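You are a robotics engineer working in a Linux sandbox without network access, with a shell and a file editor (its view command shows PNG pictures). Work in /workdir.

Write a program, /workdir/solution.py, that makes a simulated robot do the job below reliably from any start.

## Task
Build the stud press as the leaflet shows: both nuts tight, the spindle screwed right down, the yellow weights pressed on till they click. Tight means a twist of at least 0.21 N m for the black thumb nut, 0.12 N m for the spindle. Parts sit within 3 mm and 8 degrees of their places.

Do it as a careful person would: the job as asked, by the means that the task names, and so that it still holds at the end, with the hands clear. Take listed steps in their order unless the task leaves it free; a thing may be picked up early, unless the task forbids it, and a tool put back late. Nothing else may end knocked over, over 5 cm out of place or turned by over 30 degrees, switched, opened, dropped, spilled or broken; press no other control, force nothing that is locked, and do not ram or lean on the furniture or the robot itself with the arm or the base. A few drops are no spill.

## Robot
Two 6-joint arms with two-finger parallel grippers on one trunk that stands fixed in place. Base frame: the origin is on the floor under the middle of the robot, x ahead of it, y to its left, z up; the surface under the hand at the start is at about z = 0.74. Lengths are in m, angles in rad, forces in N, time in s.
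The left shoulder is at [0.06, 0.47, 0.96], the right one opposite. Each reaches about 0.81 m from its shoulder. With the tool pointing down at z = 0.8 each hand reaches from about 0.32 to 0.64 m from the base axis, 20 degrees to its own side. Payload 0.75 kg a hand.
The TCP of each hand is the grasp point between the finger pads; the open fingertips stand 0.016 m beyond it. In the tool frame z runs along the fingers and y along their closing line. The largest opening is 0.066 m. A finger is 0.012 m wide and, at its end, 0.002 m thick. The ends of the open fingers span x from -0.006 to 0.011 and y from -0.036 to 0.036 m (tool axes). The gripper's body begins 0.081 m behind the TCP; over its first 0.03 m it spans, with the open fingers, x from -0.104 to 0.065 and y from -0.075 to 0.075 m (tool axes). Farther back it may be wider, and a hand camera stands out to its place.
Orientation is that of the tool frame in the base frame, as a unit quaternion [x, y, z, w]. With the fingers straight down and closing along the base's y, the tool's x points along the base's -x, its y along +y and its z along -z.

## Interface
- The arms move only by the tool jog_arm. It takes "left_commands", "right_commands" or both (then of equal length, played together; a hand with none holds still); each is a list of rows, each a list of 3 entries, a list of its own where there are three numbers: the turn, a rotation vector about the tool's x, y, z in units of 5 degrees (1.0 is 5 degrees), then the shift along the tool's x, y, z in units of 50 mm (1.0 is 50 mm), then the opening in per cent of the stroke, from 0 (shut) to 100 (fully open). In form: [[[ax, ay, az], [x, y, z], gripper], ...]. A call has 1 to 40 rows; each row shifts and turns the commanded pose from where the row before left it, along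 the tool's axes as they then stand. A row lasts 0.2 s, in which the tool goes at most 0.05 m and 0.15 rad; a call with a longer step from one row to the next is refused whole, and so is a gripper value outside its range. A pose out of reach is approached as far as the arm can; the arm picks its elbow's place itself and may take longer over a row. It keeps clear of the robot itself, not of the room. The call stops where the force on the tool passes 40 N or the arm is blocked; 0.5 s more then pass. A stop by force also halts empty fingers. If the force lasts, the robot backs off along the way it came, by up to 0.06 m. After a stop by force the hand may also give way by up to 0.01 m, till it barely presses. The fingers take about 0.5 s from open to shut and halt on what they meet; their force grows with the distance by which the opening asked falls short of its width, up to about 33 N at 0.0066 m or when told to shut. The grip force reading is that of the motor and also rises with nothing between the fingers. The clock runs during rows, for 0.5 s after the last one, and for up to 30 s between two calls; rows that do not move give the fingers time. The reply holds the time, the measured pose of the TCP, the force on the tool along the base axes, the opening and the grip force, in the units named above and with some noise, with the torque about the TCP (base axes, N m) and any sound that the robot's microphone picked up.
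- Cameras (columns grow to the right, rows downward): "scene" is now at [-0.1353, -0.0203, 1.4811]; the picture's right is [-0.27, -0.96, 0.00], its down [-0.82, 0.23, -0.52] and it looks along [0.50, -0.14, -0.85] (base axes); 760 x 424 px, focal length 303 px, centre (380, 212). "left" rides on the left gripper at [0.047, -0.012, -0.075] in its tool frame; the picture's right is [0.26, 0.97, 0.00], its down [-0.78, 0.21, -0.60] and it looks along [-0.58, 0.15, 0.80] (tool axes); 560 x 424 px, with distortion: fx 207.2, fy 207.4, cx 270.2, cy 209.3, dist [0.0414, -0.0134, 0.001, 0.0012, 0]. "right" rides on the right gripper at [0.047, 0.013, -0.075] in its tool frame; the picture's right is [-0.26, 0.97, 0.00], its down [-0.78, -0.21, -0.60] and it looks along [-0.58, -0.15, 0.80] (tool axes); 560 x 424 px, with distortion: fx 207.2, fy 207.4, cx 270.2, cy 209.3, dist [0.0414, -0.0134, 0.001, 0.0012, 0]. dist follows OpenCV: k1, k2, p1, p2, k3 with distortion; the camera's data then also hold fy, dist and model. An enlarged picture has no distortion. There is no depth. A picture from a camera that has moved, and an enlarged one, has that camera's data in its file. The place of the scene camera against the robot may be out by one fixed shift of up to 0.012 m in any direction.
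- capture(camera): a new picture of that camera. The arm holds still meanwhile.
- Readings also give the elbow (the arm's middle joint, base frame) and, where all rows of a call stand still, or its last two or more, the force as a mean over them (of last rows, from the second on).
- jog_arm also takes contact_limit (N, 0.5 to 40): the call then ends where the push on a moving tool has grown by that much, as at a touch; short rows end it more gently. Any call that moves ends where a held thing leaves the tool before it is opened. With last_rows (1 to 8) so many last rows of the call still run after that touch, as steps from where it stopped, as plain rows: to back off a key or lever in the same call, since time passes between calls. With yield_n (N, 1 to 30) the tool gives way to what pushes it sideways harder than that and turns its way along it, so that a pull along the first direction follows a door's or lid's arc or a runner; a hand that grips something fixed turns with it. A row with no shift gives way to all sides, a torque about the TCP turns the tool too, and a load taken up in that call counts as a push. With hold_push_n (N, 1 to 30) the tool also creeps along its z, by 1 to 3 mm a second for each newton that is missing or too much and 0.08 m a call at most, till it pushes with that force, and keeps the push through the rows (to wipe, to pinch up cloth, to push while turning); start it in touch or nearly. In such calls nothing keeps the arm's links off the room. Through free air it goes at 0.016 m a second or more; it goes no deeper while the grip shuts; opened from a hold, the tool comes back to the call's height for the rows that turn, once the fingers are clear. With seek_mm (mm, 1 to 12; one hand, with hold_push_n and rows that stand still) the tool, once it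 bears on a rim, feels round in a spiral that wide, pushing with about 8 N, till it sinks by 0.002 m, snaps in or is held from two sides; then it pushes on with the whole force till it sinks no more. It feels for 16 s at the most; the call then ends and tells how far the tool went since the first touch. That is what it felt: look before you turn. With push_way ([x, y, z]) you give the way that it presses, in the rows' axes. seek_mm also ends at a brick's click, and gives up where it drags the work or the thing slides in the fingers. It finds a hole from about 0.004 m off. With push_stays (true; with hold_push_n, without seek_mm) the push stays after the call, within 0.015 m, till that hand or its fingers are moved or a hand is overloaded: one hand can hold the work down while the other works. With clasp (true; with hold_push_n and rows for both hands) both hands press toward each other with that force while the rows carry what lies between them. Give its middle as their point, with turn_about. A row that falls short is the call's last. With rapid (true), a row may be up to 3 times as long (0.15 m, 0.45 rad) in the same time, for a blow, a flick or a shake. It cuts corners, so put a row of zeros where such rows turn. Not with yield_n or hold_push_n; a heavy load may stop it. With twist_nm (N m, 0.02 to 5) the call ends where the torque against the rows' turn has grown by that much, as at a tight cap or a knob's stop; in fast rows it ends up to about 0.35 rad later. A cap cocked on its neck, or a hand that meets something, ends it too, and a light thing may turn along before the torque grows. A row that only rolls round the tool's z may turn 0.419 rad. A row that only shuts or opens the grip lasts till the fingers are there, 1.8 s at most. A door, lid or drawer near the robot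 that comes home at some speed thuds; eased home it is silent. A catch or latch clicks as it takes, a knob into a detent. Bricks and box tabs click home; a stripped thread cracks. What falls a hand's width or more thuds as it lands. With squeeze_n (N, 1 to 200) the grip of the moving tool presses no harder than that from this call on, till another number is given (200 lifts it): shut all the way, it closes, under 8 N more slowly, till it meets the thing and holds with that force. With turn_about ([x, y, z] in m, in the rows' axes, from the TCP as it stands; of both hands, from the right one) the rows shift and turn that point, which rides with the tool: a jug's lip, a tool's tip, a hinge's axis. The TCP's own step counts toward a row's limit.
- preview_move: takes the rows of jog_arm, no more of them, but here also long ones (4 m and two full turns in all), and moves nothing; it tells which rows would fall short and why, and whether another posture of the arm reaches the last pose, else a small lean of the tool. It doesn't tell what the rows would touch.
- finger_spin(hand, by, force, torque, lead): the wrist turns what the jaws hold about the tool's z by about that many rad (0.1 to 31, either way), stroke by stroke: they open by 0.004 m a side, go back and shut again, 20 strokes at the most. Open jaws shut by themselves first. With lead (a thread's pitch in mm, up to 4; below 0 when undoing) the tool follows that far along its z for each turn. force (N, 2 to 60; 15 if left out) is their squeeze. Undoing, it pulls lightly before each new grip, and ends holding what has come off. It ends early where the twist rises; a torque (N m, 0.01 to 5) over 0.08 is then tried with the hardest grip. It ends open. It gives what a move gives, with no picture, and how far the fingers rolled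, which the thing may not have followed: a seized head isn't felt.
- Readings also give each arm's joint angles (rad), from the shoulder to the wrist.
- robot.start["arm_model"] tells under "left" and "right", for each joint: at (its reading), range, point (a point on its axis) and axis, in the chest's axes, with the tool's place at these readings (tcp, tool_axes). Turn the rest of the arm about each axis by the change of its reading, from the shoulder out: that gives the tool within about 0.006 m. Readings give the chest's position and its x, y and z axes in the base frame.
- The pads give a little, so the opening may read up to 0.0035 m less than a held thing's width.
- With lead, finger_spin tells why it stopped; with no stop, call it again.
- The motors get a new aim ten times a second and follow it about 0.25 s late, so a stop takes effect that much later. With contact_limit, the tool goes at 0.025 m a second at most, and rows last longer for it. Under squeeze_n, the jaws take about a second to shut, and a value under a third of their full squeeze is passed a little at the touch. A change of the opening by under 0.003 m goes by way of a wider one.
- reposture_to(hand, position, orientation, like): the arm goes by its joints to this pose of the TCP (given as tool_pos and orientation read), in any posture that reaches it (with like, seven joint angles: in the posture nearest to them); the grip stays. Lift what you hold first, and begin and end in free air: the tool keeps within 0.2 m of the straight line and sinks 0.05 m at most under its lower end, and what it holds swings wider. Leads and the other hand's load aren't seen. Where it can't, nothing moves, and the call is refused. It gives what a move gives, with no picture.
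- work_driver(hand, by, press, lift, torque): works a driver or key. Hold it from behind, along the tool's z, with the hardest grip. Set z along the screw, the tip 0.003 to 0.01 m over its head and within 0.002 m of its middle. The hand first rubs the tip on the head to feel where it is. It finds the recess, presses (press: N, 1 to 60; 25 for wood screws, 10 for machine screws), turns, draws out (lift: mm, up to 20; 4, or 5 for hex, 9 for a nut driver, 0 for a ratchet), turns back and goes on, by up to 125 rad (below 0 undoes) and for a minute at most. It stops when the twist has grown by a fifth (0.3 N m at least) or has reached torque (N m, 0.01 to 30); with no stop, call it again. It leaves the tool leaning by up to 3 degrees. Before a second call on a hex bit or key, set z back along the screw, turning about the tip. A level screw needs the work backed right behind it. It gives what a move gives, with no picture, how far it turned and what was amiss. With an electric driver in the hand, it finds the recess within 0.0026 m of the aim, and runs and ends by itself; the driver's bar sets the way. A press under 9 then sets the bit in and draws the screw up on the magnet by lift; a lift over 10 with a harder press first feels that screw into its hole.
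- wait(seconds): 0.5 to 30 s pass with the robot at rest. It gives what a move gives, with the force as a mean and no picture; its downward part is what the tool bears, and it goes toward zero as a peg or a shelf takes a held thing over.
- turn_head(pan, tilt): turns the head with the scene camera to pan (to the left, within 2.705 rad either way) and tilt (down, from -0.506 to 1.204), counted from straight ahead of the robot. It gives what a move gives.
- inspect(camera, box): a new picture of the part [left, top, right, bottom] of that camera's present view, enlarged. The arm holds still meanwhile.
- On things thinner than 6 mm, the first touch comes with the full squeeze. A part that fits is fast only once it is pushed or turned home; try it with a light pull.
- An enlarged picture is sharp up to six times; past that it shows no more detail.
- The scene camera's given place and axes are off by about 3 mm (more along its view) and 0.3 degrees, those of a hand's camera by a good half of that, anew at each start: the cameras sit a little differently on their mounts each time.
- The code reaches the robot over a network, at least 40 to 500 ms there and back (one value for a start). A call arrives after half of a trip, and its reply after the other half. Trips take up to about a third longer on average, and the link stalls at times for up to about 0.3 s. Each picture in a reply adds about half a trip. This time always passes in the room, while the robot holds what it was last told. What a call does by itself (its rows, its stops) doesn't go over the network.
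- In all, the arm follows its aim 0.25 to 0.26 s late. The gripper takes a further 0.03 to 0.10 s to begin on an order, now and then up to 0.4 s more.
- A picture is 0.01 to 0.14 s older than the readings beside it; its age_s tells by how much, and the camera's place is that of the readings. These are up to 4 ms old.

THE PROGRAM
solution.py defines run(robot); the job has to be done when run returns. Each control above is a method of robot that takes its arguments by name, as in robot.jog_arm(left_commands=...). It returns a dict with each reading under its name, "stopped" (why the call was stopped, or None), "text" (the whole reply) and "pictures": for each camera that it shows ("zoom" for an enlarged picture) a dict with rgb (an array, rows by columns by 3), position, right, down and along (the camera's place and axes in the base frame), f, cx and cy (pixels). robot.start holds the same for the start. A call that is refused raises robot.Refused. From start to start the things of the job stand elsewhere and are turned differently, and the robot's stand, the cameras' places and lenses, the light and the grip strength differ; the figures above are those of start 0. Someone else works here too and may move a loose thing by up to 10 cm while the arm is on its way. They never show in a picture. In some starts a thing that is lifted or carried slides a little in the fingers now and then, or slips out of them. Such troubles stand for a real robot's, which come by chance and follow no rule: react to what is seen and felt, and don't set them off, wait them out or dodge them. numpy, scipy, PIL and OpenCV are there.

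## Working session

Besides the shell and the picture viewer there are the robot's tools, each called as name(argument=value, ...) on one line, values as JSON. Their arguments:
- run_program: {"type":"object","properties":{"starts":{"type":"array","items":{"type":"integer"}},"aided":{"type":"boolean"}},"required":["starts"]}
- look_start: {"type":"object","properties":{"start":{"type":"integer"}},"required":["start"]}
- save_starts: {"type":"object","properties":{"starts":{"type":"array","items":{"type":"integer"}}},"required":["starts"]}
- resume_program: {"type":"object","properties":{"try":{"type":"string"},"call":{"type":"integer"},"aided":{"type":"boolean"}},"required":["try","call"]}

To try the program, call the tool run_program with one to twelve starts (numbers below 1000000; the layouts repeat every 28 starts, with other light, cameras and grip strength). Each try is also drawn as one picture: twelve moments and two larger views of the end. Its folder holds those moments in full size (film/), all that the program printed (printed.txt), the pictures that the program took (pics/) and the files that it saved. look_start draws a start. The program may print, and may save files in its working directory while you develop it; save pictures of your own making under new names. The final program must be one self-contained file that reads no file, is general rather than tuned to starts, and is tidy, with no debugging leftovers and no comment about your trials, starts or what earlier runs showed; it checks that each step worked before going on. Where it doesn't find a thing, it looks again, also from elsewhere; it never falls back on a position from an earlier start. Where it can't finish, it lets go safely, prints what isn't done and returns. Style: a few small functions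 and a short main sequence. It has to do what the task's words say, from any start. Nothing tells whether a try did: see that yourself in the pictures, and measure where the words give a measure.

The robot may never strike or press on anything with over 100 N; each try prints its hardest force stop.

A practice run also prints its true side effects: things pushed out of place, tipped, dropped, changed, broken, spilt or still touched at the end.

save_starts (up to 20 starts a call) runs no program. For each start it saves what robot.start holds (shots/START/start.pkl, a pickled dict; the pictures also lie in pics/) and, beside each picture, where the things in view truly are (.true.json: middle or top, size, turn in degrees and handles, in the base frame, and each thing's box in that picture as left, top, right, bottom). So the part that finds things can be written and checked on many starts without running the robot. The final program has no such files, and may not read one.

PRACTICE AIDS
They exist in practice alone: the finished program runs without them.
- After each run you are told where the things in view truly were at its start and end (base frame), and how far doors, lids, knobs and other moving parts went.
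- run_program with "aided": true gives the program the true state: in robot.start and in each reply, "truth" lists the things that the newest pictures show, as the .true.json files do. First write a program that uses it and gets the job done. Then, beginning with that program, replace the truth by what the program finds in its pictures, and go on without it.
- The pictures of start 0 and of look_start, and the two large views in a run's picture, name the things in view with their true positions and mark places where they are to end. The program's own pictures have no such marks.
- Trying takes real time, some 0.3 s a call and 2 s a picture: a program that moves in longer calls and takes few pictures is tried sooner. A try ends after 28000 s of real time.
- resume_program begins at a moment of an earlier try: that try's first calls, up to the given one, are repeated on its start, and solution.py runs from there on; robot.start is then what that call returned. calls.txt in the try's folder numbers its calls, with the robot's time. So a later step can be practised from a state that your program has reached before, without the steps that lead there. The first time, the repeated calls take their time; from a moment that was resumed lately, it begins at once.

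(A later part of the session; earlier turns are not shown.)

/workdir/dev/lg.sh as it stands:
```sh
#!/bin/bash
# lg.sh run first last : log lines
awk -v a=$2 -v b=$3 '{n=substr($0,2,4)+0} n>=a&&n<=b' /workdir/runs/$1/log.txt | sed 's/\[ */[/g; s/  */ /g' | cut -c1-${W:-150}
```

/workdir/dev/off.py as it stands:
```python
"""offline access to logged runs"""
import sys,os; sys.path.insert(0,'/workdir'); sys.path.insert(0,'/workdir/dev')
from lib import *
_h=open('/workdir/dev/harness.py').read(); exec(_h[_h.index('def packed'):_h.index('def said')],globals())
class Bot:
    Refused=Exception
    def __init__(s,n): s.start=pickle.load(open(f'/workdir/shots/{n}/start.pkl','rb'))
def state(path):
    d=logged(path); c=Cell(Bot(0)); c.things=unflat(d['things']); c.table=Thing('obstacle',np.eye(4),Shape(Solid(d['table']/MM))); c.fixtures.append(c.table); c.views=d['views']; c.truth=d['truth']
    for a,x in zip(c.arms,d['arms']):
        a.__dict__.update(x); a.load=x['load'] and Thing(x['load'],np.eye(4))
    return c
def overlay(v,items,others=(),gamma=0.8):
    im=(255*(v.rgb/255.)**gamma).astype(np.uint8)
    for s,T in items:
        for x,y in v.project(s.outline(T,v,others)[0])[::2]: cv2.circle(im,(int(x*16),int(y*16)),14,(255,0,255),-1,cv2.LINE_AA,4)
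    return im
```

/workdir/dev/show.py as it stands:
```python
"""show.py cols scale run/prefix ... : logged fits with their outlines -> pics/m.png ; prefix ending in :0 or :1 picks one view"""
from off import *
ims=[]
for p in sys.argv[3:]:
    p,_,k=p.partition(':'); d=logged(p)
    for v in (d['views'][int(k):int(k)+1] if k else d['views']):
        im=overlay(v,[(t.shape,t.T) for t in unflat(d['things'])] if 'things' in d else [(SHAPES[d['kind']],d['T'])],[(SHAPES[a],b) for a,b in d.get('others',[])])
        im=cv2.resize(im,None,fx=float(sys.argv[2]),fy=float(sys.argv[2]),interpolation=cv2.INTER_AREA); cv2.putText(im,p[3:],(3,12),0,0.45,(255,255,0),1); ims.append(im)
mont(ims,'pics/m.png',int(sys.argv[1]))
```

run_program(starts=[1,3,4,6,8,10,12,13], aided=true)

```text
start 1: the program ran to its end; ended at 2478 s after 1764 calls; force stops 0; side effects: press spindle is still touched; picture: runs/032_start1/film.png
truly, at the start (base frame, m): press bed middle [0.468, 0.15, 0.817], turned -88.0 degrees; black anvil die middle [0.463, 0.297, 0.783], turned -101.0 degrees; white fence bar middle [0.314, -0.114, 0.748], turned 131.0 degrees; ram plate middle [0.297, 0.325, 0.746], turned -108.0 degrees; steel punch die middle [0.332, 0.162, 0.765], turned 101.0 degrees; blue cross bar middle [0.381, 0.352, 0.748], turned -90.0 degrees; red rubber spring middle [0.461, -0.055, 0.762], turned -107.0 degrees; brass guide bush middle [0.56, 0.006, 0.748], turned 32.0 degrees; thick washer middle [0.256, -0.196, 0.755], turned -109.0 degrees; red rubber spring middle [0.507, 0.01, 0.762], turned -41.0 degrees; brass guide bush middle [0.363, 0.072, 0.748], turned -84.0 degrees; thick washer middle [0.309, -0.215, 0.755], turned -109.0 degrees;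 black thumb nut middle [0.338, -0.005, 0.747], turned 139.0 degrees; black thumb nut middle [0.394, -0.133, 0.747], turned 116.0 degrees; spindle middle [0.526, 0.487, 0.751], turned -94.0 degrees; yellow fly weight middle [0.422, -0.241, 0.753], turned -159.0 degrees
truly, at the end (base frame, m): press bed middle [0.272, -0.002, 0.817], turned -82.0 degrees; white fence bar middle [0.309, 0.002, 0.77], turned -82.0 degrees; ram plate middle [0.266, -0.004, 0.818], turned -82.0 degrees; steel punch die middle [0.266, -0.003, 0.819], turned 95.0 degrees; blue cross bar middle [0.266, -0.003, 0.87], turned -82.0 degrees; red rubber spring middle [0.258, 0.054, 0.784], turned 21.0 degrees; brass guide bush middle [0.274, -0.061, 0.815], turned 71.0 degrees; thick washer middle [0.273, -0.061, 0.878], turned -98.0 degrees; red rubber spring middle [0.274, -0.061, 0.784], turned -123.0 degrees; brass guide bush middle [0.258, 0.054, 0.815], turned -107.0 degrees; thick washer middle [0.258, 0.054, 0.878], turned -38.0 degrees; black thumb nut middle [0.258, 0.054, 0.887], turned 80.0 degrees; black thumb nut middle [0.274, -0.061, 0.887], turned 80.0 degrees; spindle middle [0.258, -0.007, 0.926], turned -82.0 degrees; yellow fly weight middle [0.422, -0.241, 0.753], turned -159.0 degrees; yellow fly weight middle [0.449, -0.144, 0.753], turned -146.0 degrees
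That didn't work: the spindle doesn't go on
That didn't work: the spindle doesn't go on
That didn't work: the spindle doesn't go on
That didn't work: the spindle doesn't go on
That didn't work: the spindle doesn't go on
dev cap reached

start 3: the program ran to its end; ended at 1685 s after 1220 calls; force stops 0; side effects: none; picture: runs/032_start3/film.png
truly, at the start (base frame, m): press bed middle [0.462, 0.0, 0.817], turned -84.0 degrees; black anvil die middle [0.504, 0.168, 0.783], turned -91.0 degrees; white fence bar middle [0.322, -0.002, 0.748], turned -88.0 degrees; ram plate middle [0.283, 0.206, 0.746], turned -104.0 degrees; steel punch die middle [0.265, 0.133, 0.777], turned 74.0 degrees; blue cross bar middle [0.396, 0.241, 0.748], turned -91.0 degrees; red rubber spring middle [0.334, -0.258, 0.762], turned 153.0 degrees; brass guide bush middle [0.472, -0.303, 0.748], turned -131.0 degrees; thick washer middle [0.278, -0.399, 0.755], turned -56.0 degrees; red rubber spring middle [0.474, -0.138, 0.762], turned -35.0 degrees; brass guide bush middle [0.401, -0.182, 0.748], turned -93.0 degrees; thick washer middle [0.324, -0.368, 0.755], turned -56.0 degrees; black thumb nut middle [0.347, -0.089, 0.747], turned 51.0 degrees; black thumb nut middle [0.262, -0.187, 0.747], turned -178.0 degrees; spindle middle [0.424, 0.35, 0.751], turned -175.0 degrees; yellow fly weight middle [0.565, -0.303, 0.753], turned 114.0 degrees
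truly, at the end (base frame, m): press bed middle [0.307, 0.043, 0.817], turned -4.0 degrees; white fence bar middle [0.311, 0.08, 0.77], turned -4.0 degrees; ram plate middle [0.307, 0.036, 0.818], turned -4.0 degrees; blue cross bar middle [0.308, 0.037, 0.87], turned -4.0 degrees; red rubber spring middle [0.25, 0.042, 0.784], turned 65.0 degrees; black thumb nut middle [0.249, 0.042, 0.887], turned 11.0 degrees; black thumb nut middle [0.365, 0.033, 0.887], turned -175.0 degrees; spindle middle [0.308, 0.037, 0.887], turned -1.0 degrees; yellow fly weight middle [0.26, 0.038, 0.929], turned 112.0 degrees; yellow fly weight middle [0.356, 0.036, 0.929], turned 18.0 degrees; neck section middle [0.3, -0.54, 0.75], turned -60.0 degrees; washer rest middle [0.301, -0.383, 0.748], turned -56.0 degrees; rib section middle [0.41, -0.53, 0.754], turned -110.0 degrees; hip section middle [0.31, -0.66, 0.758], turned -90.0 degrees; wooden top knob middle [0.405, -0.67, 0.755], turned 90.0 degrees
That didn't work: the nut slipped out of the fingers
The press is built.

start 4: the program ran to its end; ended at 2440 s after 1167 calls; force stops 0; side effects: none; picture: runs/032_start4/film.png
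truly, at the start (base frame, m): press bed middle [0.522, 0.143, 0.817], turned -82.0 degrees; black anvil die middle [0.533, 0.295, 0.783], turned -83.0 degrees; white fence bar middle [0.42, 0.088, 0.748], turned 105.0 degrees; ram plate middle [0.369, 0.278, 0.746], turned 104.0 degrees; steel punch die middle [0.626, 0.028, 0.765], turned 142.0 degrees; blue cross bar middle [0.44, 0.352, 0.748], turned -88.0 degrees; red rubber spring middle [0.371, -0.06, 0.762], turned -176.0 degrees; brass guide bush middle [0.573, 0.004, 0.748], turned 15.0 degrees; thick washer middle [0.423, -0.214, 0.755], turned -84.0 degrees; red rubber spring middle [0.638, -0.105, 0.762], turned 28.0 degrees; brass guide bush middle [0.456, -0.046, 0.748], turned -78.0 degrees; thick washer middle [0.479, -0.209, 0.755], turned -84.0 degrees; black thumb nut middle [0.306, -0.025, 0.747], turned 15.0 degrees; black thumb nut middle [0.319, -0.096, 0.747], turned -166.0 degrees; spindle middle [0.557, 0.54, 0.751], turned -41.0 degrees; yellow fly weight middle [0.579, -0.223, 0.753], turned 133.0 degrees
truly, at the end (base frame, m): press bed middle [0.335, -0.01, 0.817], turned -103.0 degrees; black anvil die middle [0.329, -0.009, 0.763], turned -133.0 degrees; white fence bar middle [0.372, -0.018, 0.77], turned -103.0 degrees; ram plate middle [0.329, -0.008, 0.818], turned -103.0 degrees; steel punch die middle [0.329, -0.008, 0.819], turned 174.0 degrees; blue cross bar middle [0.329, -0.009, 0.87], turned -103.0 degrees; red rubber spring middle [0.342, 0.048, 0.784], turned -173.0 degrees; brass guide bush middle [0.316, -0.065, 0.815], turned 41.0 degrees; red rubber spring middle [0.316, -0.065, 0.784], turned 1.0 degrees; black thumb nut middle [0.342, 0.048, 0.887],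 turned -57.0 degrees; black thumb nut middle [0.316, -0.065, 0.887], turned 162.0 degrees; spindle middle [0.557, 0.54, 0.751], turned -41.0 degrees; yellow fly weight middle [0.579, -0.223, 0.753], turned 133.0 degrees; yellow fly weight middle [0.515, -0.108, 0.753], turned -1.0 degrees; die block middle [0.524, 0.375, 0.761], turned -84.0 degrees; stud press leaflet middle [0.705, 0.292, 0.873], turned -90.0 degrees
That didn't work: the bush slipped out of the fingers
That didn't work: the punch slipped out of the fingers
That didn't work: the spindle isn't where it was
That didn't work: the spindle isn't where it was
That didn't work: the spindle isn't where it was
That didn't work: the spindle isn't where it was
dev cap reached

start 6: the program ran to its end; ended at 1457 s after 849 calls; force stops 0; side effects: none; picture: runs/032_start6/film.png
truly, at the start (base frame, m): press bed middle [0.462, 0.045, 0.817], turned -81.0 degrees; black anvil die middle [0.517, 0.207, 0.783], turned -87.0 degrees; white fence bar middle [0.654, -0.087, 0.748], turned 96.0 degrees; ram plate middle [0.348, 0.061, 0.746], turned -90.0 degrees; steel punch die middle [0.325, 0.26, 0.765], turned -10.0 degrees; blue cross bar middle [0.401, 0.266, 0.748], turned -94.0 degrees; red rubber spring middle [0.283, -0.024, 0.762], turned 74.0 degrees; brass guide bush middle [0.369, -0.099, 0.748], turned 8.0 degrees; thick washer middle [0.385, -0.274, 0.755], turned -91.0 degrees; red rubber spring middle [0.327, -0.314, 0.762], turned 164.0 degrees; brass guide bush middle [0.588, -0.05, 0.748], turned 98.0 degrees; thick washer middle [0.441, -0.275, 0.755], turned -91.0 degrees; black thumb nut middle [0.412, -0.152, 0.747], turned 39.0 degrees; black thumb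 nut middle [0.328, -0.25, 0.747], turned -11.0 degrees; spindle middle [0.444, 0.24, 0.761], turned -51.0 degrees; yellow fly weight middle [0.4, -0.342, 0.753], turned -26.0 degrees
truly, at the end (base frame, m): press bed middle [0.345, 0.007, 0.817], turned -70.0 degrees; black anvil die middle [0.34, 0.004, 0.763], turned -115.0 degrees; white fence bar middle [0.272, -0.1, 0.782], turned 30.0 degrees; ram plate middle [0.332, 0.382, 0.746], turned 0.0 degrees; steel punch die middle [0.325, 0.26, 0.765], turned -10.0 degrees; blue cross bar middle [0.395, 0.259, 0.748], turned -60.0 degrees; red rubber spring middle [0.353, 0.201, 0.762], turned 74.0 degrees; brass guide bush middle [0.334, -0.16, 0.748], turned 8.0 degrees; thick washer middle [0.385, -0.274, 0.755], turned -91.0 degrees; red rubber spring middle [0.327, -0.314, 0.762], turned 164.0 degrees; brass guide bush middle [0.588, -0.05, 0.748], turned 98.0 degrees; thick washer middle [0.441, -0.275, 0.755], turned -91.0 degrees; black thumb nut middle [0.328, -0.25, 0.747], turned -11.0 degrees; spindle middle [0.435, 0.423, 0.751], turned 1.0 degrees; yellow fly weight middle [0.4, -0.342, 0.753], turned -26.0 degrees; yellow fly weight middle [0.596, -0.232, 0.753], turned 81.0 degrees
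That didn't work: the fence can't be brought into a good grip
That didn't work: the fence isn't where it was
That didn't work: the fence isn't where it was
That didn't work: the fence isn't where it was
That didn't work: the fence isn't where it was
That didn't work: the fence isn't where it was
dev cap reached

start 8: the program ran to its end; ended at 1589 s after 1172 calls; force stops 0; side effects: none; picture: runs/032_start8/film.png
truly, at the start (base frame, m): press bed middle [0.422, -0.034, 0.817], turned -71.0 degrees; black anvil die middle [0.578, 0.053, 0.783], turned -89.0 degrees; white fence bar middle [0.501, -0.28, 0.748], turned 108.0 degrees; ram plate middle [0.341, 0.204, 0.746], turned -94.0 degrees; steel punch die middle [0.445, 0.314, 0.765], turned 166.0 degrees; blue cross bar middle [0.443, 0.156, 0.748], turned 113.0 degrees; red rubber spring middle [0.56, -0.256, 0.762], turned -37.0 degrees; brass guide bush middle [0.655, -0.247, 0.748], turned -36.0 degrees; thick washer middle [0.332, -0.34, 0.755], turned -90.0 degrees; red rubber spring middle [0.544, -0.092, 0.762], turned -180.0 degrees; brass guide bush middle [0.398, -0.411, 0.748], turned -97.0 degrees; thick washer middle [0.388, -0.34, 0.755], turned -90.0 degrees; black thumb nut middle [0.405, -0.219, 0.747], turned -125.0 degrees; black thumb nut middle [0.461, -0.203, 0.747], turned 78.0 degrees; spindle middle [0.57, 0.291, 0.751], turned -68.0 degrees; yellow fly weight middle [0.45, -0.412, 0.753], turned 41.0 degrees
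truly, at the end (base frame, m): press bed middle [0.347, 0.011, 0.817], turned -52.0 degrees; black anvil die middle [0.343, 0.007, 0.763], turned -7.0 degrees; white fence bar middle [0.378, 0.035, 0.77], turned 128.0 degrees; ram plate middle [0.344, 0.007, 0.818], turned -52.0 degrees; steel punch die middle [0.344, 0.008, 0.819], turned 143.0 degrees; blue cross bar middle [0.344, 0.007, 0.87], turned 128.0 degrees; red rubber spring middle [0.378, -0.038, 0.784], turned 16.0 degrees; brass guide bush middle [0.379, -0.038, 0.815], turned -54.0 degrees; thick washer middle [0.378, -0.039, 0.878], turned -112.0 degrees; red rubber spring middle [0.307, 0.053, 0.784], turned -173.0 degrees; black thumb nut middle [0.378, -0.038, 0.887], turned -152.0 degrees; black thumb nut middle [0.307, 0.053, 0.887], turned 109.0 degrees; spindle middle [0.344, 0.007, 0.887], turned 132.0 degrees; yellow fly weight middle [0.376, -0.028, 0.929], turned -6.0 degrees; yellow fly weight middle [0.311, 0.043, 0.929], turned -51.0 degrees; neck section middle [0.35, -0.54, 0.75], turned -60.0 degrees
That didn't work: the bush isn't where it was
The press is built.

start 10: the program ran to its end; ended at 2001 s after 1675 calls; force stops 0; side effects: none; picture: runs/032_start10/film.png
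truly, at the start (base frame, m): press bed middle [0.511, -0.008, 0.817], turned -76.0 degrees; black anvil die middle [0.56, 0.13, 0.783], turned -90.0 degrees; white fence bar middle [0.342, -0.196, 0.748], turned -70.0 degrees; ram plate middle [0.354, 0.063, 0.746], turned -118.0 degrees; steel punch die middle [0.32, 0.192, 0.765], turned 75.0 degrees; blue cross bar middle [0.477, 0.306, 0.748], turned -93.0 degrees; red rubber spring middle [0.304, -0.084, 0.762], turned 18.0 degrees; brass guide bush middle [0.538, -0.204, 0.748], turned -88.0 degrees; thick washer middle [0.337, -0.361, 0.755], turned -70.0 degrees; red rubber spring middle [0.702, -0.188, 0.762], turned 170.0 degrees; brass guide bush middle [0.395, -0.06, 0.748], turned -79.0 degrees; thick washer middle [0.389, -0.342, 0.755], turned -70.0 degrees; black thumb nut middle [0.42, -0.2, 0.747], turned 60.0 degrees; black thumb nut middle [0.484, -0.162, 0.747], turned -142.0 degrees; spindle middle [0.596, 0.342, 0.751], turned -138.0 degrees; yellow fly weight middle [0.469, -0.339, 0.753], turned -30.0 degrees
truly, at the end (base frame, m): press bed middle [0.355, 0.011, 0.817], turned -46.0 degrees; black anvil die middle [0.351, 0.006, 0.763], turned -136.0 degrees; white fence bar middle [0.382, 0.038, 0.77], turned 134.0 degrees; ram plate middle [0.352, 0.006, 0.818], turned 135.0 degrees; blue cross bar middle [0.35, 0.006, 0.87], turned -46.0 degrees; red rubber spring middle [0.311, 0.048, 0.784], turned 29.0 degrees; thick washer middle [0.391, -0.035, 0.878], turned -136.0 degrees; red rubber spring middle [0.391, -0.035, 0.784], turned 176.0 degrees; brass guide bush middle [0.392, -0.035, 0.815], turned -139.0 degrees; black thumb nut middle [0.31, 0.048, 0.887], turned 85.0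 degrees; black thumb nut middle [0.391, -0.035, 0.887], turned -142.0 degrees; spindle middle [0.35, 0.006, 0.887], turned -57.0 degrees; yellow fly weight middle [0.377, -0.034, 0.929], turned -86.0 degrees; yellow fly weight middle [0.324, 0.046, 0.929], turned -72.0 degrees; neck section middle [0.35, -0.54, 0.75], turned -60.0 degrees; washer rest middle [0.364, -0.35, 0.748], turned -70.0 degrees
That didn't work: the fence can't be brought into a good grip
That didn't work: the fence sits badly in the fingers
That didn't work: the fence can't be brought into a good grip
That didn't work: the nut slipped out of the fingers
The press is built.

start 12: the program ran to its end; ended at 2058 s after 1773 calls; force stops 0; side effects: none; picture: runs/032_start12/film.png
truly, at the start (base frame, m): press bed middle [0.422, -0.037, 0.817], turned 70.0 degrees; black anvil die middle [0.486, 0.149, 0.783], turned -86.0 degrees; white fence bar middle [0.414, -0.2, 0.748], turned 81.0 degrees; ram plate middle [0.342, 0.173, 0.746], turned 82.0 degrees; steel punch die middle [0.411, 0.182, 0.765], turned 89.0 degrees; blue cross bar middle [0.302, 0.321, 0.748], turned -154.0 degrees; red rubber spring middle [0.409, -0.427, 0.762], turned 160.0 degrees; brass guide bush middle [0.358, -0.398, 0.748], turned 176.0 degrees; thick washer middle [0.295, -0.335, 0.755], turned -89.0 degrees; red rubber spring middle [0.588, -0.19, 0.762], turned 87.0 degrees; brass guide bush middle [0.265, -0.209, 0.748], turned 70.0 degrees; thick washer middle [0.351, -0.334, 0.755], turned -89.0 degrees; black thumb nut middle [0.309, -0.139, 0.747], turned 100.0 degrees; black thumb nut middle [0.346, -0.235, 0.747], turned 6.0 degrees; spindle middle [0.49, 0.385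, 0.751], turned -20.0 degrees; yellow fly weight middle [0.546, -0.261, 0.753], turned 95.0 degrees
truly, at the end (base frame, m): press bed middle [0.308, -0.01, 0.817], turned 102.0 degrees; black anvil die middle [0.314, -0.009, 0.763], turned -123.0 degrees; white fence bar middle [0.271, -0.018, 0.77], turned 102.0 degrees; ram plate middle [0.314, -0.009, 0.818], turned 102.0 degrees; steel punch die middle [0.315, -0.009, 0.819], turned 86.0 degrees; blue cross bar middle [0.314, -0.009, 0.87], turned 102.0 degrees; red rubber spring middle [0.302, 0.048, 0.784], turned 81.0 degrees; brass guide bush middle [0.302, 0.047, 0.815], turned 112.0 degrees; thick washer middle [0.301, 0.048, 0.878], turned -153.0 degrees; red rubber spring middle [0.326, -0.065, 0.784], turned 99.0 degrees; brass guide bush middle [0.326, -0.065, 0.815], turned 69.0 degrees; thick washer middle [0.326, -0.066, 0.878], turned -93.0 degrees; black thumb nut middle [0.301, 0.048, 0.887], turned 64.0 degrees; black thumb nut middle [0.326, -0.066, 0.887], turned -14.0 degrees; spindle middle [0.314, -0.009, 0.886], turned 101.0 degrees; yellow fly weight middle [0.543, -0.263, 0.753], turned 99.0 degrees
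That didn't work: the spindle can't be taken as planned
That didn't work: the spindle doesn't go on
That didn't work: the spindle doesn't go on
That didn't work: the spindle doesn't go on
That didn't work: the spindle doesn't go on
That didn't work: the weight slipped out of the fingers
dev cap reached

start 13: the program ran to its end; ended at 1947 s after 1251 calls; force stops 0; side effects: none; picture: runs/032_start13/film.png
truly, at the start (base frame, m): press bed middle [0.397, 0.015, 0.817], turned 113.0 degrees; black anvil die middle [0.487, 0.193, 0.783], turned -90.0 degrees; white fence bar middle [0.273, 0.095, 0.748], turned 98.0 degrees; ram plate middle [0.312, 0.439, 0.746], turned -6.0 degrees; steel punch die middle [0.43, 0.234, 0.751], turned -88.0 degrees; blue cross bar middle [0.35, 0.286, 0.748], turned -89.0 degrees; red rubber spring middle [0.401, -0.257, 0.762], turned -158.0 degrees; brass guide bush middle [0.321, -0.296, 0.748], turned -115.0 degrees; thick washer middle [0.251, -0.238, 0.755], turned -77.0 degrees; red rubber spring middle [0.425, -0.197, 0.762], turned 113.0 degrees; brass guide bush middle [0.515, -0.233, 0.748], turned 81.0 degrees; thick washer middle [0.305, -0.225, 0.755], turned -77.0 degrees; black thumb nut middle [0.323, -0.12, 0.747], turned -137.0 degrees; black thumb nut middle [0.444, -0.13, 0.747], turned 48.0 degrees; spindle middle [0.487, 0.333, 0.787], turned 0.0 degrees; yellow fly weight middle [0.463, -0.319, 0.753], turned -62.0 degrees
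truly, at the end (base frame, m): press bed middle [0.323, 0.002, 0.817], turned 98.0 degrees; black anvil die middle [0.329, 0.002, 0.763], turned -111.0 degrees; white fence bar middle [0.286, -0.005, 0.77], turned 98.0 degrees; ram plate middle [0.328, 0.001, 0.818], turned 98.0 degrees; steel punch die middle [0.328, 0.002, 0.819], turned 138.0 degrees; blue cross bar middle [0.33, 0.002, 0.87], turned -81.0 degrees; red rubber spring middle [0.338, -0.055, 0.784], turned -121.0 degrees; red rubber spring middle [0.321, 0.06, 0.784], turned 32.0 degrees; brass guide bush middle [0.337, -0.055, 0.815], turned 101.0 degrees; thick washer middle [0.337, -0.055, 0.878], turned -112.0 degrees; black thumb nut middle [0.321, 0.06, 0.887], turned -115.0 degrees; black thumb nut middle [0.337, -0.055, 0.887], turned 25.0 degrees; spindle middle [0.33, 0.002, 0.887], turned -75.0 degrees; yellow fly weight middle [0.342, -0.045, 0.93], turned 43.0 degrees; yellow fly weight middle [0.317, 0.048, 0.93], turned -126.0 degrees; neck section middle [0.3, -0.44, 0.75], turned -60.0 degrees
That didn't work: the spring isn't where it was
That didn't work: the weight doesn't go home
That didn't work: the weight doesn't sit right
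The press is built.
```

```bash
cd /workdir; grep -H TROUBLE runs/032_start*/log.txt | cut -c10-130 | sed 's/log.txt//; s/TROUBLE//; s/Trouble//'; echo; dev/lg.sh 032_start1 960 1130 | grep -vE "align|follow_bed" | head -40
```

```text
start1/:[1088   1743]  do_step ("the spindle doesn't go on")
start1/:[1255   1924]  do_step ("the spindle doesn't go on")
start1/:[1426   2109]  do_step ("the spindle doesn't go on")
start1/:[1600   2298]  do_step ("the spindle doesn't go on")
start1/:[1764   2476]  do_step ("the spindle doesn't go on")
start10/:[ 366    468]  do_step ("the fence can't be brought into a good grip")
start10/:[ 420    528]  do_step ('the fence sits badly in the fingers')
start10/:[ 595    696]  do_step ("the fence can't be brought into a good grip")
start10/:[1097   1269]  do_step ('the nut slipped out of the fingers')
start12/:[ 852   1192]  pick ("the spindle can't be taken as planned")
start12/:[1051   1370]  do_step ("the spindle doesn't go on")
start12/:[1238   1526]  do_step ("the spindle doesn't go on")
start12/:[1420   1680]  do_step ("the spindle doesn't go on")
start12/:[1596   1824]  do_step ("the spindle doesn't go on")
start12/:[1773   2058]  do_step ('the weight slipped out of the fingers')
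start13/:[ 204    342]  pick ("the spring isn't where it was")
start13/:[1110   1737]  push_home ("the weight doesn't go home")
start13/:[1166   1821]  do_step ("the weight doesn't sit right")
start3/:[ 803   1122]  do_step ('the nut slipped out of the fingers')
start4/:[ 417    715]  pick ('the bush slipped out of the fingers')
start4/:[ 551    920]  pick ('the punch slipped out of the fingers')
start4/:[1012   1719]  pick ("the spindle isn't where it was")
start4/:[1063   1947]  pick ("the spindle isn't where it was")
start4/:[1115   2190]  pick ("the spindle isn't where it was")
start4/:[1167   2439]  pick ("the spindle isn't where it was")
start6/:[ 475    688]  do_step ("the fence can't be brought into a good grip")
start6/:[ 650    849]  set_down ("the fence isn't where it was")
start6/:[ 699    995]  pick ("the fence isn't where it was")
start6/:[ 749   1151]  pick ("the fence isn't where it was")
start6/:[ 799   1307]  pick ("the fence isn't where it was")
start6/:[ 849   1457]  pick ("the fence isn't where it was")
start8/:[ 366    513]  pick ("the bush isn't where it was")

[965 1628] peck 32.0 False [-0.1 -0.2 29.9] [-0.1 -0.1 0.2] F [-1.9 4. 2.8] T [10. 90. 0.] gap 10.7 
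[968 1629] check_load spindle [271.3 -3.8 884.8] lean 0.5 d [0.1 0.1 -0. ] [0. 0. 0.] q 0.63
[969 1629] sight cross bar [269.7 -2.6 861. ] lean 0.0 d [0. 0. -0.] [0. 0. -0.] q 0.49
[973 1635] peck 32.0 False [-0.3 -0.4 30.5] [0.5 0.7 0.1] F [-3.4 6.2 3.9] T [30. 80. 20.] gap 10.7 
[976 1636] check_load spindle [270.5 -1.6 883.2] lean 0.3 d [0.1 0.1 0. ] [0.1 0. 0. ] q 0.62
[977 1636] sight cross bar [269.7 -2.7 861. ] lean 0.0 d [0. 0. -0.] [0. 0. -0.] q 0.48
[988 1650] peck 32.0 False [-0.6 0.8 30.5] [0.8 -0.3 0.9] F [-1.8 3.6 4.1] T [10. 120. -40.] gap 10.7 
[991 1651] check_load spindle [270.4 -2.5 883. ] lean 0.2 d [-0. 0. -0.] [0. -0. 0.] q 0.62
[992 1651] sight cross bar [271.1 -2.2 860.9] lean 0.0 d [0.2 0. -0.1] [0. 0. -0.1] q 0.50
[999 1660] peck 32.0 False [-0.2 -0.6 30.9] [0.4 -0. -0.2] F [-2. 4.5 4.4] T [-20. 120. 40.] gap 10.7 
[1002 1661] check_load spindle [271.7 -2.9 882.9] lean 0.3 d [0. 0. 0.] [0. 0. 0.] q 0.63
[1003 1661] sight cross bar [269.9 -2.6 860.9] lean 0.0 d [-0.1 0. 0. ] [0. 0. -0.] q 0.48
[1006 1665] check_load spindle [270.4 -0.4 889.7] lean 0.3 d [0.1 0. 0. ] [0.1 0. -0. ] q 0.63
[1007 1665] sight cross bar [269.7 -2.7 860.9] lean 0.0 d [0.1 -0. -0. ] [0. 0. -0.] q 0.49
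[1012 1673] peck 32.0 False [-0.1 -0.2 30.5] [0.6 -0.1 0.1] F [-0.9 5.4 2.1] T [0. 60. 20.] gap 10.7 
[1015 1674] check_load spindle [269.6 -4.1 883.2] lean 0.2 d [0. -0. -0.] [-0. -0. -0.] q 0.63
[1016 1674] sight cross bar [269.9 -2.8 860.9] lean 0.0 d [-0. 0. 0.] [0. 0. 0.] q 0.49
[1024 1685] peck 32.0 False [0.1 -1.5 30.6] [-0.1 -0.5 0.4] F [-0.4 0.4 2.5] T [80. 90. 0.] gap 10.6 
[1027 1686] check_load spindle [270.1 -1.4 882.8] lean 0.5 d [-0.1 -0. -0. ] [-0. 0. 0.] q 0.63
[1028 1686] sight cross bar [270. -3.1 860.8] lean 0.0 d [0.1 -0.2 -0.1] [0. 0. 0.] q 0.48
[1033 1693] peck 32.0 False [-0.5 -2. 30.6] [-0.3 -0.2 0.5] F [-0.6 2. 2.1] T [-20. 120. 0.] gap 10.6 
[1036 1694] check_load spindle [271. -2.6 882.3] lean 0.2 d [-0. 0. 0.] [-0. -0. 0.] q 0.62
[1037 1694] sight cross bar [271. -2.6 860.8] lean 0.0 d [0.1 0. -0.1] [0. 0. 0.] q 0.51
[1043 1703] peck 32.0 False [0.4 -0.5 30.7] [0.1 -0.2 -0.4] F [-1.5 2.3 2.6] T [100. 70. 0.] gap 10.6 
[1046 1704] check_load spindle [270.6 -2.5 884.6] lean 0.4 d [0. 0. 0.] [0. 0. 0.] q 0.63
[1047 1704] sight cross bar [270. -2.7 860.8] lean 0.0 d [-0.1 -0. 0.1] [0. 0. -0.] q 0.48
[1050 1708] check_load spindle [270.3 -2.9 890.5] lean 0.2 d [0.1 0. 0. ] [-0. -0. 0.] q 0.63
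[1051 1708] sight cross bar [269.5 -2.9 860.8] lean 0.0 d [-0. 0. 0.] [0. 0. 0.] q 0.49
[1057 1717] peck 32.0 False [-0. -0.6 30.7] [0.2 -1. 0.2] F [-0.7 1.9 1.9] T [0. 100. -30.] gap 10.6 
[1060 1718] check_load spindle [272.2 -2. 886.4] lean 0.1 d [-0. 0. -0.] [0. 0. -0.] q 0.63
[1061 1718] sight cross bar [269.7 -3. 860.8] lean 0.0 d [0.1 -0.1 -0. ] [0. 0. 0.] q 0.49
[1066 1725] peck 32.0 False [0.4 0.4 30.8] [0.4 -0.6 0.4] F [-1.2 5.4 3.8] T [50. 100. 0.] gap 10.6 
[1069 1726] check_load spindle [270.5 -2.4 882.2] lean 0.1 d [0. -0. -0.] [-0. -0. -0.] q 0.63
[1070 1726] sight cross bar [271.1 -2.6 860.7] lean 0.0 d [0.1 0. -0.1] [0. 0. 0.] q 0.48
[1074 1732] peck 32.0 False [-0.3 -0.8 31. ] [0.2 0.5 0.1] F [-2.3 5. 4.6] T [10. 80. 20.] gap 10.6 
[1077 1734] check_load spindle [269.9 -1.4 882.3] lean 0.6 d [-0. 0. 0.] [0. 0. 0.] q 0.63
[1078 1734] sight cross bar [270. -3. 860.8] lean 0.0 d [-0. 0. 0.] [0. 0. 0.] q 0.49
[1084 1742] peck 32.0 False [-1.3 -0.4 30.7] [0.6 0.1 0.1] F [-1. 4.7 2.9] T [-90. 80. 10.] gap 10.6 
[1087 1743] check_load spindle [269.9 -2.5 883.3] lean 0.0 d [0.1 0. 0. ] [0. -0. -0.] q 0.64
[1088 1743] sight cross bar [269.9 -2.9 860.8] lean 0.0 d [-0. 0. 0.] [0. 0. 0.] q 0.50
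```

```bash
cd /workdir && dev/lg.sh 032_start1 880 962 | grep -E "> |peck" | head; dev/lg.sh 032_start1 1755 1764 | tail -n 5; dev/lg.sh 032_start12 852 1773 | grep -E "> (pick|set|shift)|peck.*True|home|TROUB" ;  ./py dev/show.py 4 0.75 032_start1/v0968_check 032_start1/v0969_align 032_start12/v10[34]*_check  032_start12/v10[34]*_align
```

```text
[885 1495] > tighten R nut@[276, -60, 880]
[907 1524] > do_step step13:spindle
[907 1524] > shift [spindle@[486, 490, 754]/93] [[R hold-45~0w12 0.1314] [L hold-45~0w12 0.1494] [L hold0~0w22 0.1732]]
[907 1524] > pick L spindle@[486, 490, 754]/93 hold-7~3w8
[925 1562] > set_down L [[R hold-45~0w12 0.1314] [L hold-45~0w12 0.1494] [L hold0~0w22 0.1732]] []
[938 1588] > pick L spindle@[309, 213, 751]/93 hold-52~0w12
[1763 2476] check_load spindle [272. -4.4 884.4] lean 0.5 d [0. -0. 0.] [-0. 0. -0.] q 0.61
[1764 2476] align bed [269.7 -3. 740.4] lean 0.1 d [-0.8 -0.3 0.4] [-0.1 0.1 0.1] q 0.49
[1764 2476] sight cross bar [270.6 -3.1 861. ] lean 0.0 d [0. -0.4 0. ] [0. 0. 0.1] q 0.49
[1764 2476] TROUBLE do_step Trouble("the spindle doesn't go on")
[1764 2476] GAVE UP
[852 1192] TROUBLE pick Trouble("the spindle can't be taken as planned")
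[865 1204] > shift [spindle@[502, 426, 749]/89] [[R hold-45~0w12 0.1182] [L hold-45~0w12 0.1367] [L hold-7~0w22 0.1584]]
[865 1204] > pick L spindle@[502, 426, 749]/89 hold90~0w12
[880 1228] > set_down L [[R hold-45~0w12 0.1182] [L hold-45~0w12 0.1367] [L hold-7~0w22 0.1584]] []
[893 1250] > pick L spindle@[270, 130, 751]/91 hold-52~0w12
[1051 1370] TROUBLE do_step Trouble("the spindle doesn't go on")
[1052 1372] > set_down L
[1074 1395] > pick L spindle@[253, 102, 750]/89 hold-52~0w12
[1238 1526] TROUBLE do_step Trouble("the spindle doesn't go on")
[1239 1527] > set_down L
[1263 1552] > pick L spindle@[253, 104, 751]/94 hold-52~0w12
[1420 1680] TROUBLE do_step Trouble("the spindle doesn't go on")
[1421 1682] > set_down L
[1443 1703] > pick L spindle@[253, 101, 751]/90 hold-52~0w12
[1596 1824] TROUBLE do_step Trouble("the spindle doesn't go on")
[1597 1826] > set_down L
[1619 1849] > pick L spindle@[252, 105, 752]/90 hold-52~0w12
[1646 1889] peck 32.0 True [-0.3 0.6 28.7] [1. 0.2 0.2] F [-0.3 3.4 1.2] T [10. -30. 30.] gap 10.9 
[1647 1890] home 28.0 [0.4 -0.2 25.5] [0.4 -0. -0.4] F [1.4 -5.7 -2.1] T [190. -50. 40.] gap 10.9 False
[1760 2040] > pick R weight@[544, -260, 740] hold-7~0w30
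[1773 2058] TROUBLE do_step Trouble('the weight slipped out of the fingers')
```

View /workdir/pics/m.png

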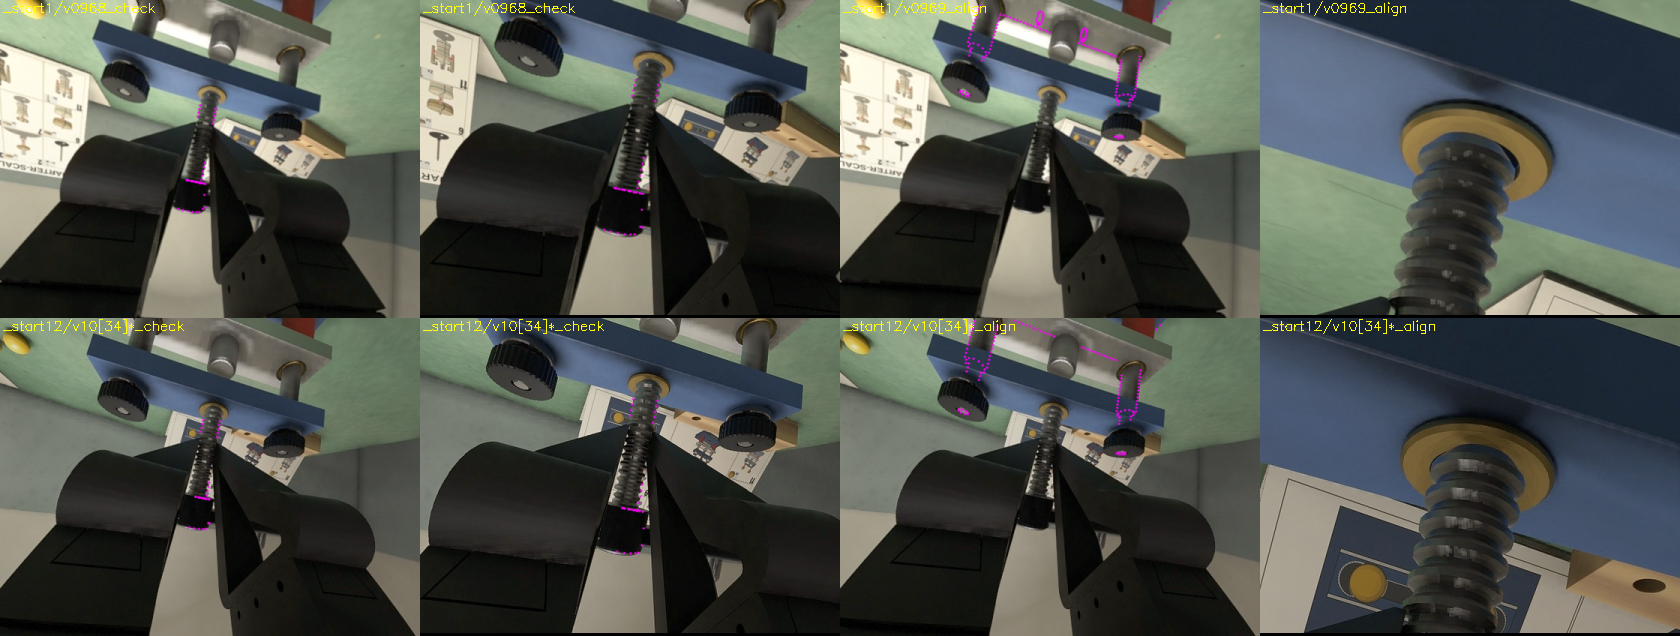

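```bash
cd /workdir && dev/lg.sh 032_start1 925 960 | grep -E "spindle|peck"; dev/lg.sh 032_start1 1088 1140 | grep -E "spindle|peck" | head -14; echo; dev/lg.sh 032_start12 893 925 | grep -E "spindle|peck" | head -8; dev/lg.sh 032_start12 1619 1646 | grep -E "spindle|peck"; sed -n '/^class Round/,/^class Ball/p' src/c_shape.py
```

```text
[927 1562] check_load spindle [483.5 489.1 791.9] lean 90.5 d [-0. 0.1 -1.2] [-0. -0.4 0.1] q 0.52
[930 1578] check_load spindle [311.3 207.2 783. ] lean 90.0 d [0.2 0.1 -0.3] [0.5 -0.6 -0. ] q 0.48
[938 1588] measure spindle [308.7 212.8 750.9] lean 93.3 d [-1.1 0.5 0.2] [3.1 1.4 0.7] q 0.38
[938 1588] > pick L spindle@[309, 213, 751]/93 hold-52~0w12
[941 1596] measure spindle [308.4 212.4 751.6] lean 93.8 d [-0.2 -0.4 0.7] [-0.1 1. 0.2] q 0.39
[944 1599] measure spindle [309.1 212.2 749.9] lean 89.9 d [0.7 -0.2 -1.7] [-3.2 -2.4 -1.1] q 0.39
[949 1604] measure spindle [309.2 212. 749.9] lean 89.9 d [0.1 -0.2 0. ] [0. -0. 0.] q 0.41
[953 1613] check_load spindle [281.1 0.4 891.9] lean 7.2 d [15. 3.4 3. ] [2.2 -7.3 -0.3] q 0.60
[957 1618] check_load spindle [270.2 -1.8 890.2] lean 0.6 d [0. 0.1 -0. ] [0.1 0. 0. ] q 0.63
[1088 1743] TROUBLE do_step Trouble("the spindle doesn't go on")
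[1091 1746] check_load spindle [270.1 -2.6 884. ] lean 0.1 d [0. -0. -0.] [-0. -0. -0.] q 0.64
[1094 1754] check_load spindle [286.4 159. 781.4] lean 89.1 d [-0.3 -0.1 1.7] [0. -0.1 0.2] q 0.43
[1101 1763] measure spindle [274.9 158.5 750.6] lean 91.1 d [-8.3 -1.3 -0.2] [2.5 1.1 -0.2] q 0.47
[1109 1770] > do_step step13:spindle
[1109 1770] > pick L spindle@[275, 158, 751]/91 hold-52~0w12
[1112 1785] measure spindle [275. 158.7 750.3] lean 90.1 d [0.2 0.2 -0.3] [1.8 -1. -0.3] q 0.45
[1116 1789] measure spindle [274.8 158.5 750.1] lean 90.4 d [-0.2 -0.1 -0.2] [-0.1 0.3 0.1] q 0.38
[1122 1795] measure spindle [275.2 158.6 749.6] lean 88.5 d [0.4 0. -0.5] [-0. -2. 0.2] q 0.55
[1126 1804] check_load spindle [266.8 -2.7 886.1] lean 0.9 d [1.7 0.4 0.5] [0.4 -0.2 -0. ] q 0.54
[1133 1812] peck 32.0 False [0.4 -0.4 31.3] [0.4 0.7 0.9] F [-1.6 5.7 5.2] T [100. 50. -60.] gap 10.6 
[1136 1814] check_load spindle [272.7 -2.6 881.7] lean 0.4 d [0.7 0.2 0. ] [0.3 0. -0. ] q 0.52

[893 1250] measure spindle [270.3 129.9 751.2] lean 91.4 d [-0.7 0.6 0.5] [-2.2 -1. -0.2] q 0.56
[893 1250] > pick L spindle@[270, 130, 751]/91 hold-52~0w12
[896 1259] measure spindle [270. 130. 752.8] lean 91.7 d [-0.2 0.2 1.6] [-0.9 -1. 0. ] q 0.45
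[899 1262] measure spindle [269.9 129.9 752.8] lean 91.3 d [-0.2 -0.1 -0.1] [0.4 -0.1 0.1] q 0.39
[905 1266] measure spindle [269.6 130.2 752.7] lean 91.4 d [-0.3 0.3 -0. ] [-0.1 0. -0.5] q 0.38
[909 1274] check_load spindle [320.3 -5.6 886.9] lean 6.2 d [12.3 3.9 2.1] [1.5 -6.8 -0.4] q 0.63
[913 1276] check_load spindle [312.9 -7.5 888.8] lean 0.5 d [0. 0.1 -0. ] [-0. 0. 0.1] q 0.63
[924 1285] peck 32.0 False [0.6 -0.4 32.3] [0. -0.3 0.1] F [-2.6 4.4 2.7] T [-50. 0. 30.] gap 11.0 
[1619 1849] > do_step step13:spindle
[1619 1849] > pick L spindle@[252, 105, 752]/90 hold-52~0w12
[1622 1864] measure spindle [251.1 104.4 751. ] lean 91.4 d [-0.5 -0.8 -0.7] [-2.4 -1.3 1.3] q 0.45
[1626 1868] measure spindle [251.5 105. 750.9] lean 90.3 d [0.3 0.5 -0.1] [1. -0.5 0.1] q 0.46
[1632 1872] measure spindle [250.8 105. 750.9] lean 89.7 d [-0.6 0. 0. ] [0.4 -0.3 -0.7] q 0.41
[1636 1880] check_load spindle [312.6 -8.1 883.5] lean 0.5 d [0.8 0.2 0.4] [0.2 -0.8 -0. ] q 0.57
[1646 1889] peck 32.0 True [-0.3 0.6 28.7] [1. 0.2 0.2] F [-0.3 3.4 1.2] T [10. -30. 30.] gap 10.9 
class Round(Solid):
    """An upright cylinder whose top edge may be bevelled."""

    def __init__(self, diameter, low, high, x=0, y=0, bevel=0.0, sunk=False):
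        super().__init__(np.vstack([ring(diameter / 2, 12) + (x, y, z) for z in (low, high - bevel)]
                                   + [ring(diameter / 2 - bevel, 12) + (x, y, high)]))
        self.radius, self.ends = diameter / 2 * MM, np.array([(x, y, low), (x, y, high - bevel)]) * MM
        self.circles = [circle(self.ends[1] + EZ * bevel * MM, self.radius - bevel * MM)]
        self.circles += [] if sunk else [circle(self.ends[0], self.radius)]

    def outline(self, eye):
        toward = (eye - self.ends[0]) * (1, 1, 0)
        if norm(toward) < 1.5 * self.radius:
            return self.circles
        angle, line = np.arccos(self.radius / norm(toward)), spaced(*self.ends, 1.5 * MM)
        return self.circles + [(line + rot(EZ * a) @ unit(toward) * self.radius, np.tile(EZ, (len(line), 1)))
                               for a in (angle, -angle)]


class Ball(Solid):
```

```bash
cd /workdir && sed -n '/^class Edges/,/^def spreads/p' src/c_shape.py; sed -n '/    def outline(self, T, view/,/^class Group/p' src/c_shape.py | head -24; for r in 031_start0 031_start2 031_start7 032_start3 032_start8 032_start10 032_start12 032_start1; do echo -n "$r: "; awk '/step13/{p=1} p' runs/$r/log.txt | grep -E "check_load spindle|peck 32" | sed 's/\[ */[/g; s/  */ /g' | awk '/check_load/{if($0 ~ /lean [0-9]\./) {n=substr($1,2); last=n; if(!first) first=n}} /peck/{ if(first){printf "%s(%s) ", first, substr($5,1,1)}; if($5=="True") printf "ok@%s ",last; first=0}' | cut -c1-200; echo; done
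```

```text
class Edges:
    """How sharply a view changes across the outline of a shape, at steps along each normal."""
    STEP = 0.5

    def __init__(self, shape, T, view, others, reach):
        points, tangents = shape.outline(T, view, others)
        points, tangents = points[::len(points) // 250 + 1], tangents[::len(points) // 250 + 1]
        pixels = view.project(points)
        along = unit(view.project(points + tangents * 1e-4) - pixels)
        normals = along[:, ::-1] * (1, -1)
        slopes = np.column_stack([((view.project(points + axis * 1e-4) - pixels) * normals).sum(1) / 1e-4
                                  for axis in np.eye(3)])
        self.slopes = np.hstack([slopes, np.cross(points - T[:3, 3], slopes)])
        self.scale = np.linalg.norm(slopes, axis=1)
        half = int((reach * np.median(self.scale) if len(points) else 0) / self.STEP) + 8
        self.offsets = np.arange(-half, half + 1) * self.STEP
        spots = pixels[:, None] + normals[:, None] * self.offsets[:, None]
        change = sum(sample(view.tone, spots + (along * side + normals * 0.7)[:, None])
                     - sample(view.tone, spots + (along * side - normals * 0.7)[:, None]) for side in (-1, 0, 1))
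        self.change = np.linalg.norm(change, axis=-1) / 3 * view.shows(spots)
        self.strength = self.change / (self.change + 0.15)
        self.glaring = (sample(view.rgb, spots[:, half - 3:half + 4]) > 240).all((1, 2))

    def scores(self, steps, tolerance):
        index = np.rint((steps @ self.slopes.T - self.offsets[0]) / self.STEP).astype(int)
        width = int(tolerance * np.median(self.scale) / self.STEP) * 2 + 3
        wide = cv2.blur(cv2.dilate(self.strength, np.ones((1, width), np.uint8)), (width - 2, 1))
        return wide[np.arange(len(wide)), index.clip(0, len(self.offsets) - 1)].sum(1)

    def nearest(self, step, spread):
        """For each point the offset of the best edge near where step puts it, and that edge's strength."""
        a, b, c = self.change[:, :-2], self.change[:, 1:-1], self.change[:, 2:]
        peaks = self.offsets[1:-1] + peak_offset(a, b, c).clip(-0.5, 0.5) * self.STEP
        width = np.hypot(spread * self.scale, 0.5)[:, None]
        merit = (self.strength[:, 1:-1] * ((b >= a) & (b > c))
                 * np.exp(-0.5 * ((peaks - (self.slopes @ step)[:, None]) / width) ** 2))
        best = np.arange(len(merit)), merit.argmax(1)
        return peaks[best], merit[best]


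def spreads(xy, z=0.0, tilt=0.0, yaw=0.0):
    def outline(self, T, view, others=()):
        """The points of the edges that the view shows, and their directions, in base axes."""
        eye = carry(inverse(T), view.eye)
        edges = self.rims + [edge for solid in self.solids for edge in solid.outline(eye)]
        points, tangents = carry(T, np.vstack([e[0] for e in edges])), np.vstack([e[1] for e in edges]) @ T[:3, :3].T
        keep = view.shows(view.project(points), 3) & (np.linalg.norm(np.cross(tangents, unit(points - view.eye)), axis=1) > 0.2)
        for shape, place in [(self, T), *others]:
            keep[keep] = ~shape.hides(place, points[keep], view.eye)
        return points[keep], tangents[keep]


class Group:
    def outline(self, T, view, others=()):
        placed = [(shape, T @ U) for shape, U in self.members]
        return np.hstack([shape.outline(U, view, [*others, *placed[:k], *placed[k + 1:]]) for k, (shape, U) in enumerate(placed)])


def clearance(shape, T, other, U):
    """The gap between two shapes, FAR at the most and below 0 where they overlap."""
    between = inverse(T) @ U
    middle = carry(between, other.middle)
    if norm(middle - middle.clip(shape.low, shape.high)) > other.radius + FAR:
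        return FAR
    return min(shape.distance(carry(between, other.skin)), other.distance(carry(inverse(between), shape.skin)))
031_start0: 985(F) 1000(F) 1009(T) ok@1009 

031_start2: 1012(T) ok@1012 

031_start7: 983(T) ok@983 

032_start3: 982(T) ok@982 

032_start8: 959(T) ok@959 

032_start10: 1449(F) 1458(T) ok@1458 

032_start12: 909(F) 927(F) 937(F) 949(F) 960(F) 974(F) 987(F) 995(F) 1010(F) 1024(F) 1032(F) 1041(F) 1050(F) 1106(F) 1116(F) 1129(F) 1139(F) 1154(F) 1168(F) 1179(F) 1192(F) 1206(F) 1216(F) 1226(F) 1237(F) 1295(F) 

032_start1: 953(F) 968(F) 976(F) 991(F) 1002(F) 1015(F) 1027(F) 1036(F) 1046(F) 1060(F) 1069(F) 1077(F) 1087(F) 1136(F) 1147(F) 1156(F) 1166(F) 1179(F) 1188(F) 1198(F) 1206(F) 1221(F) 1235(F) 1246(F) 1254(F) 1308
```

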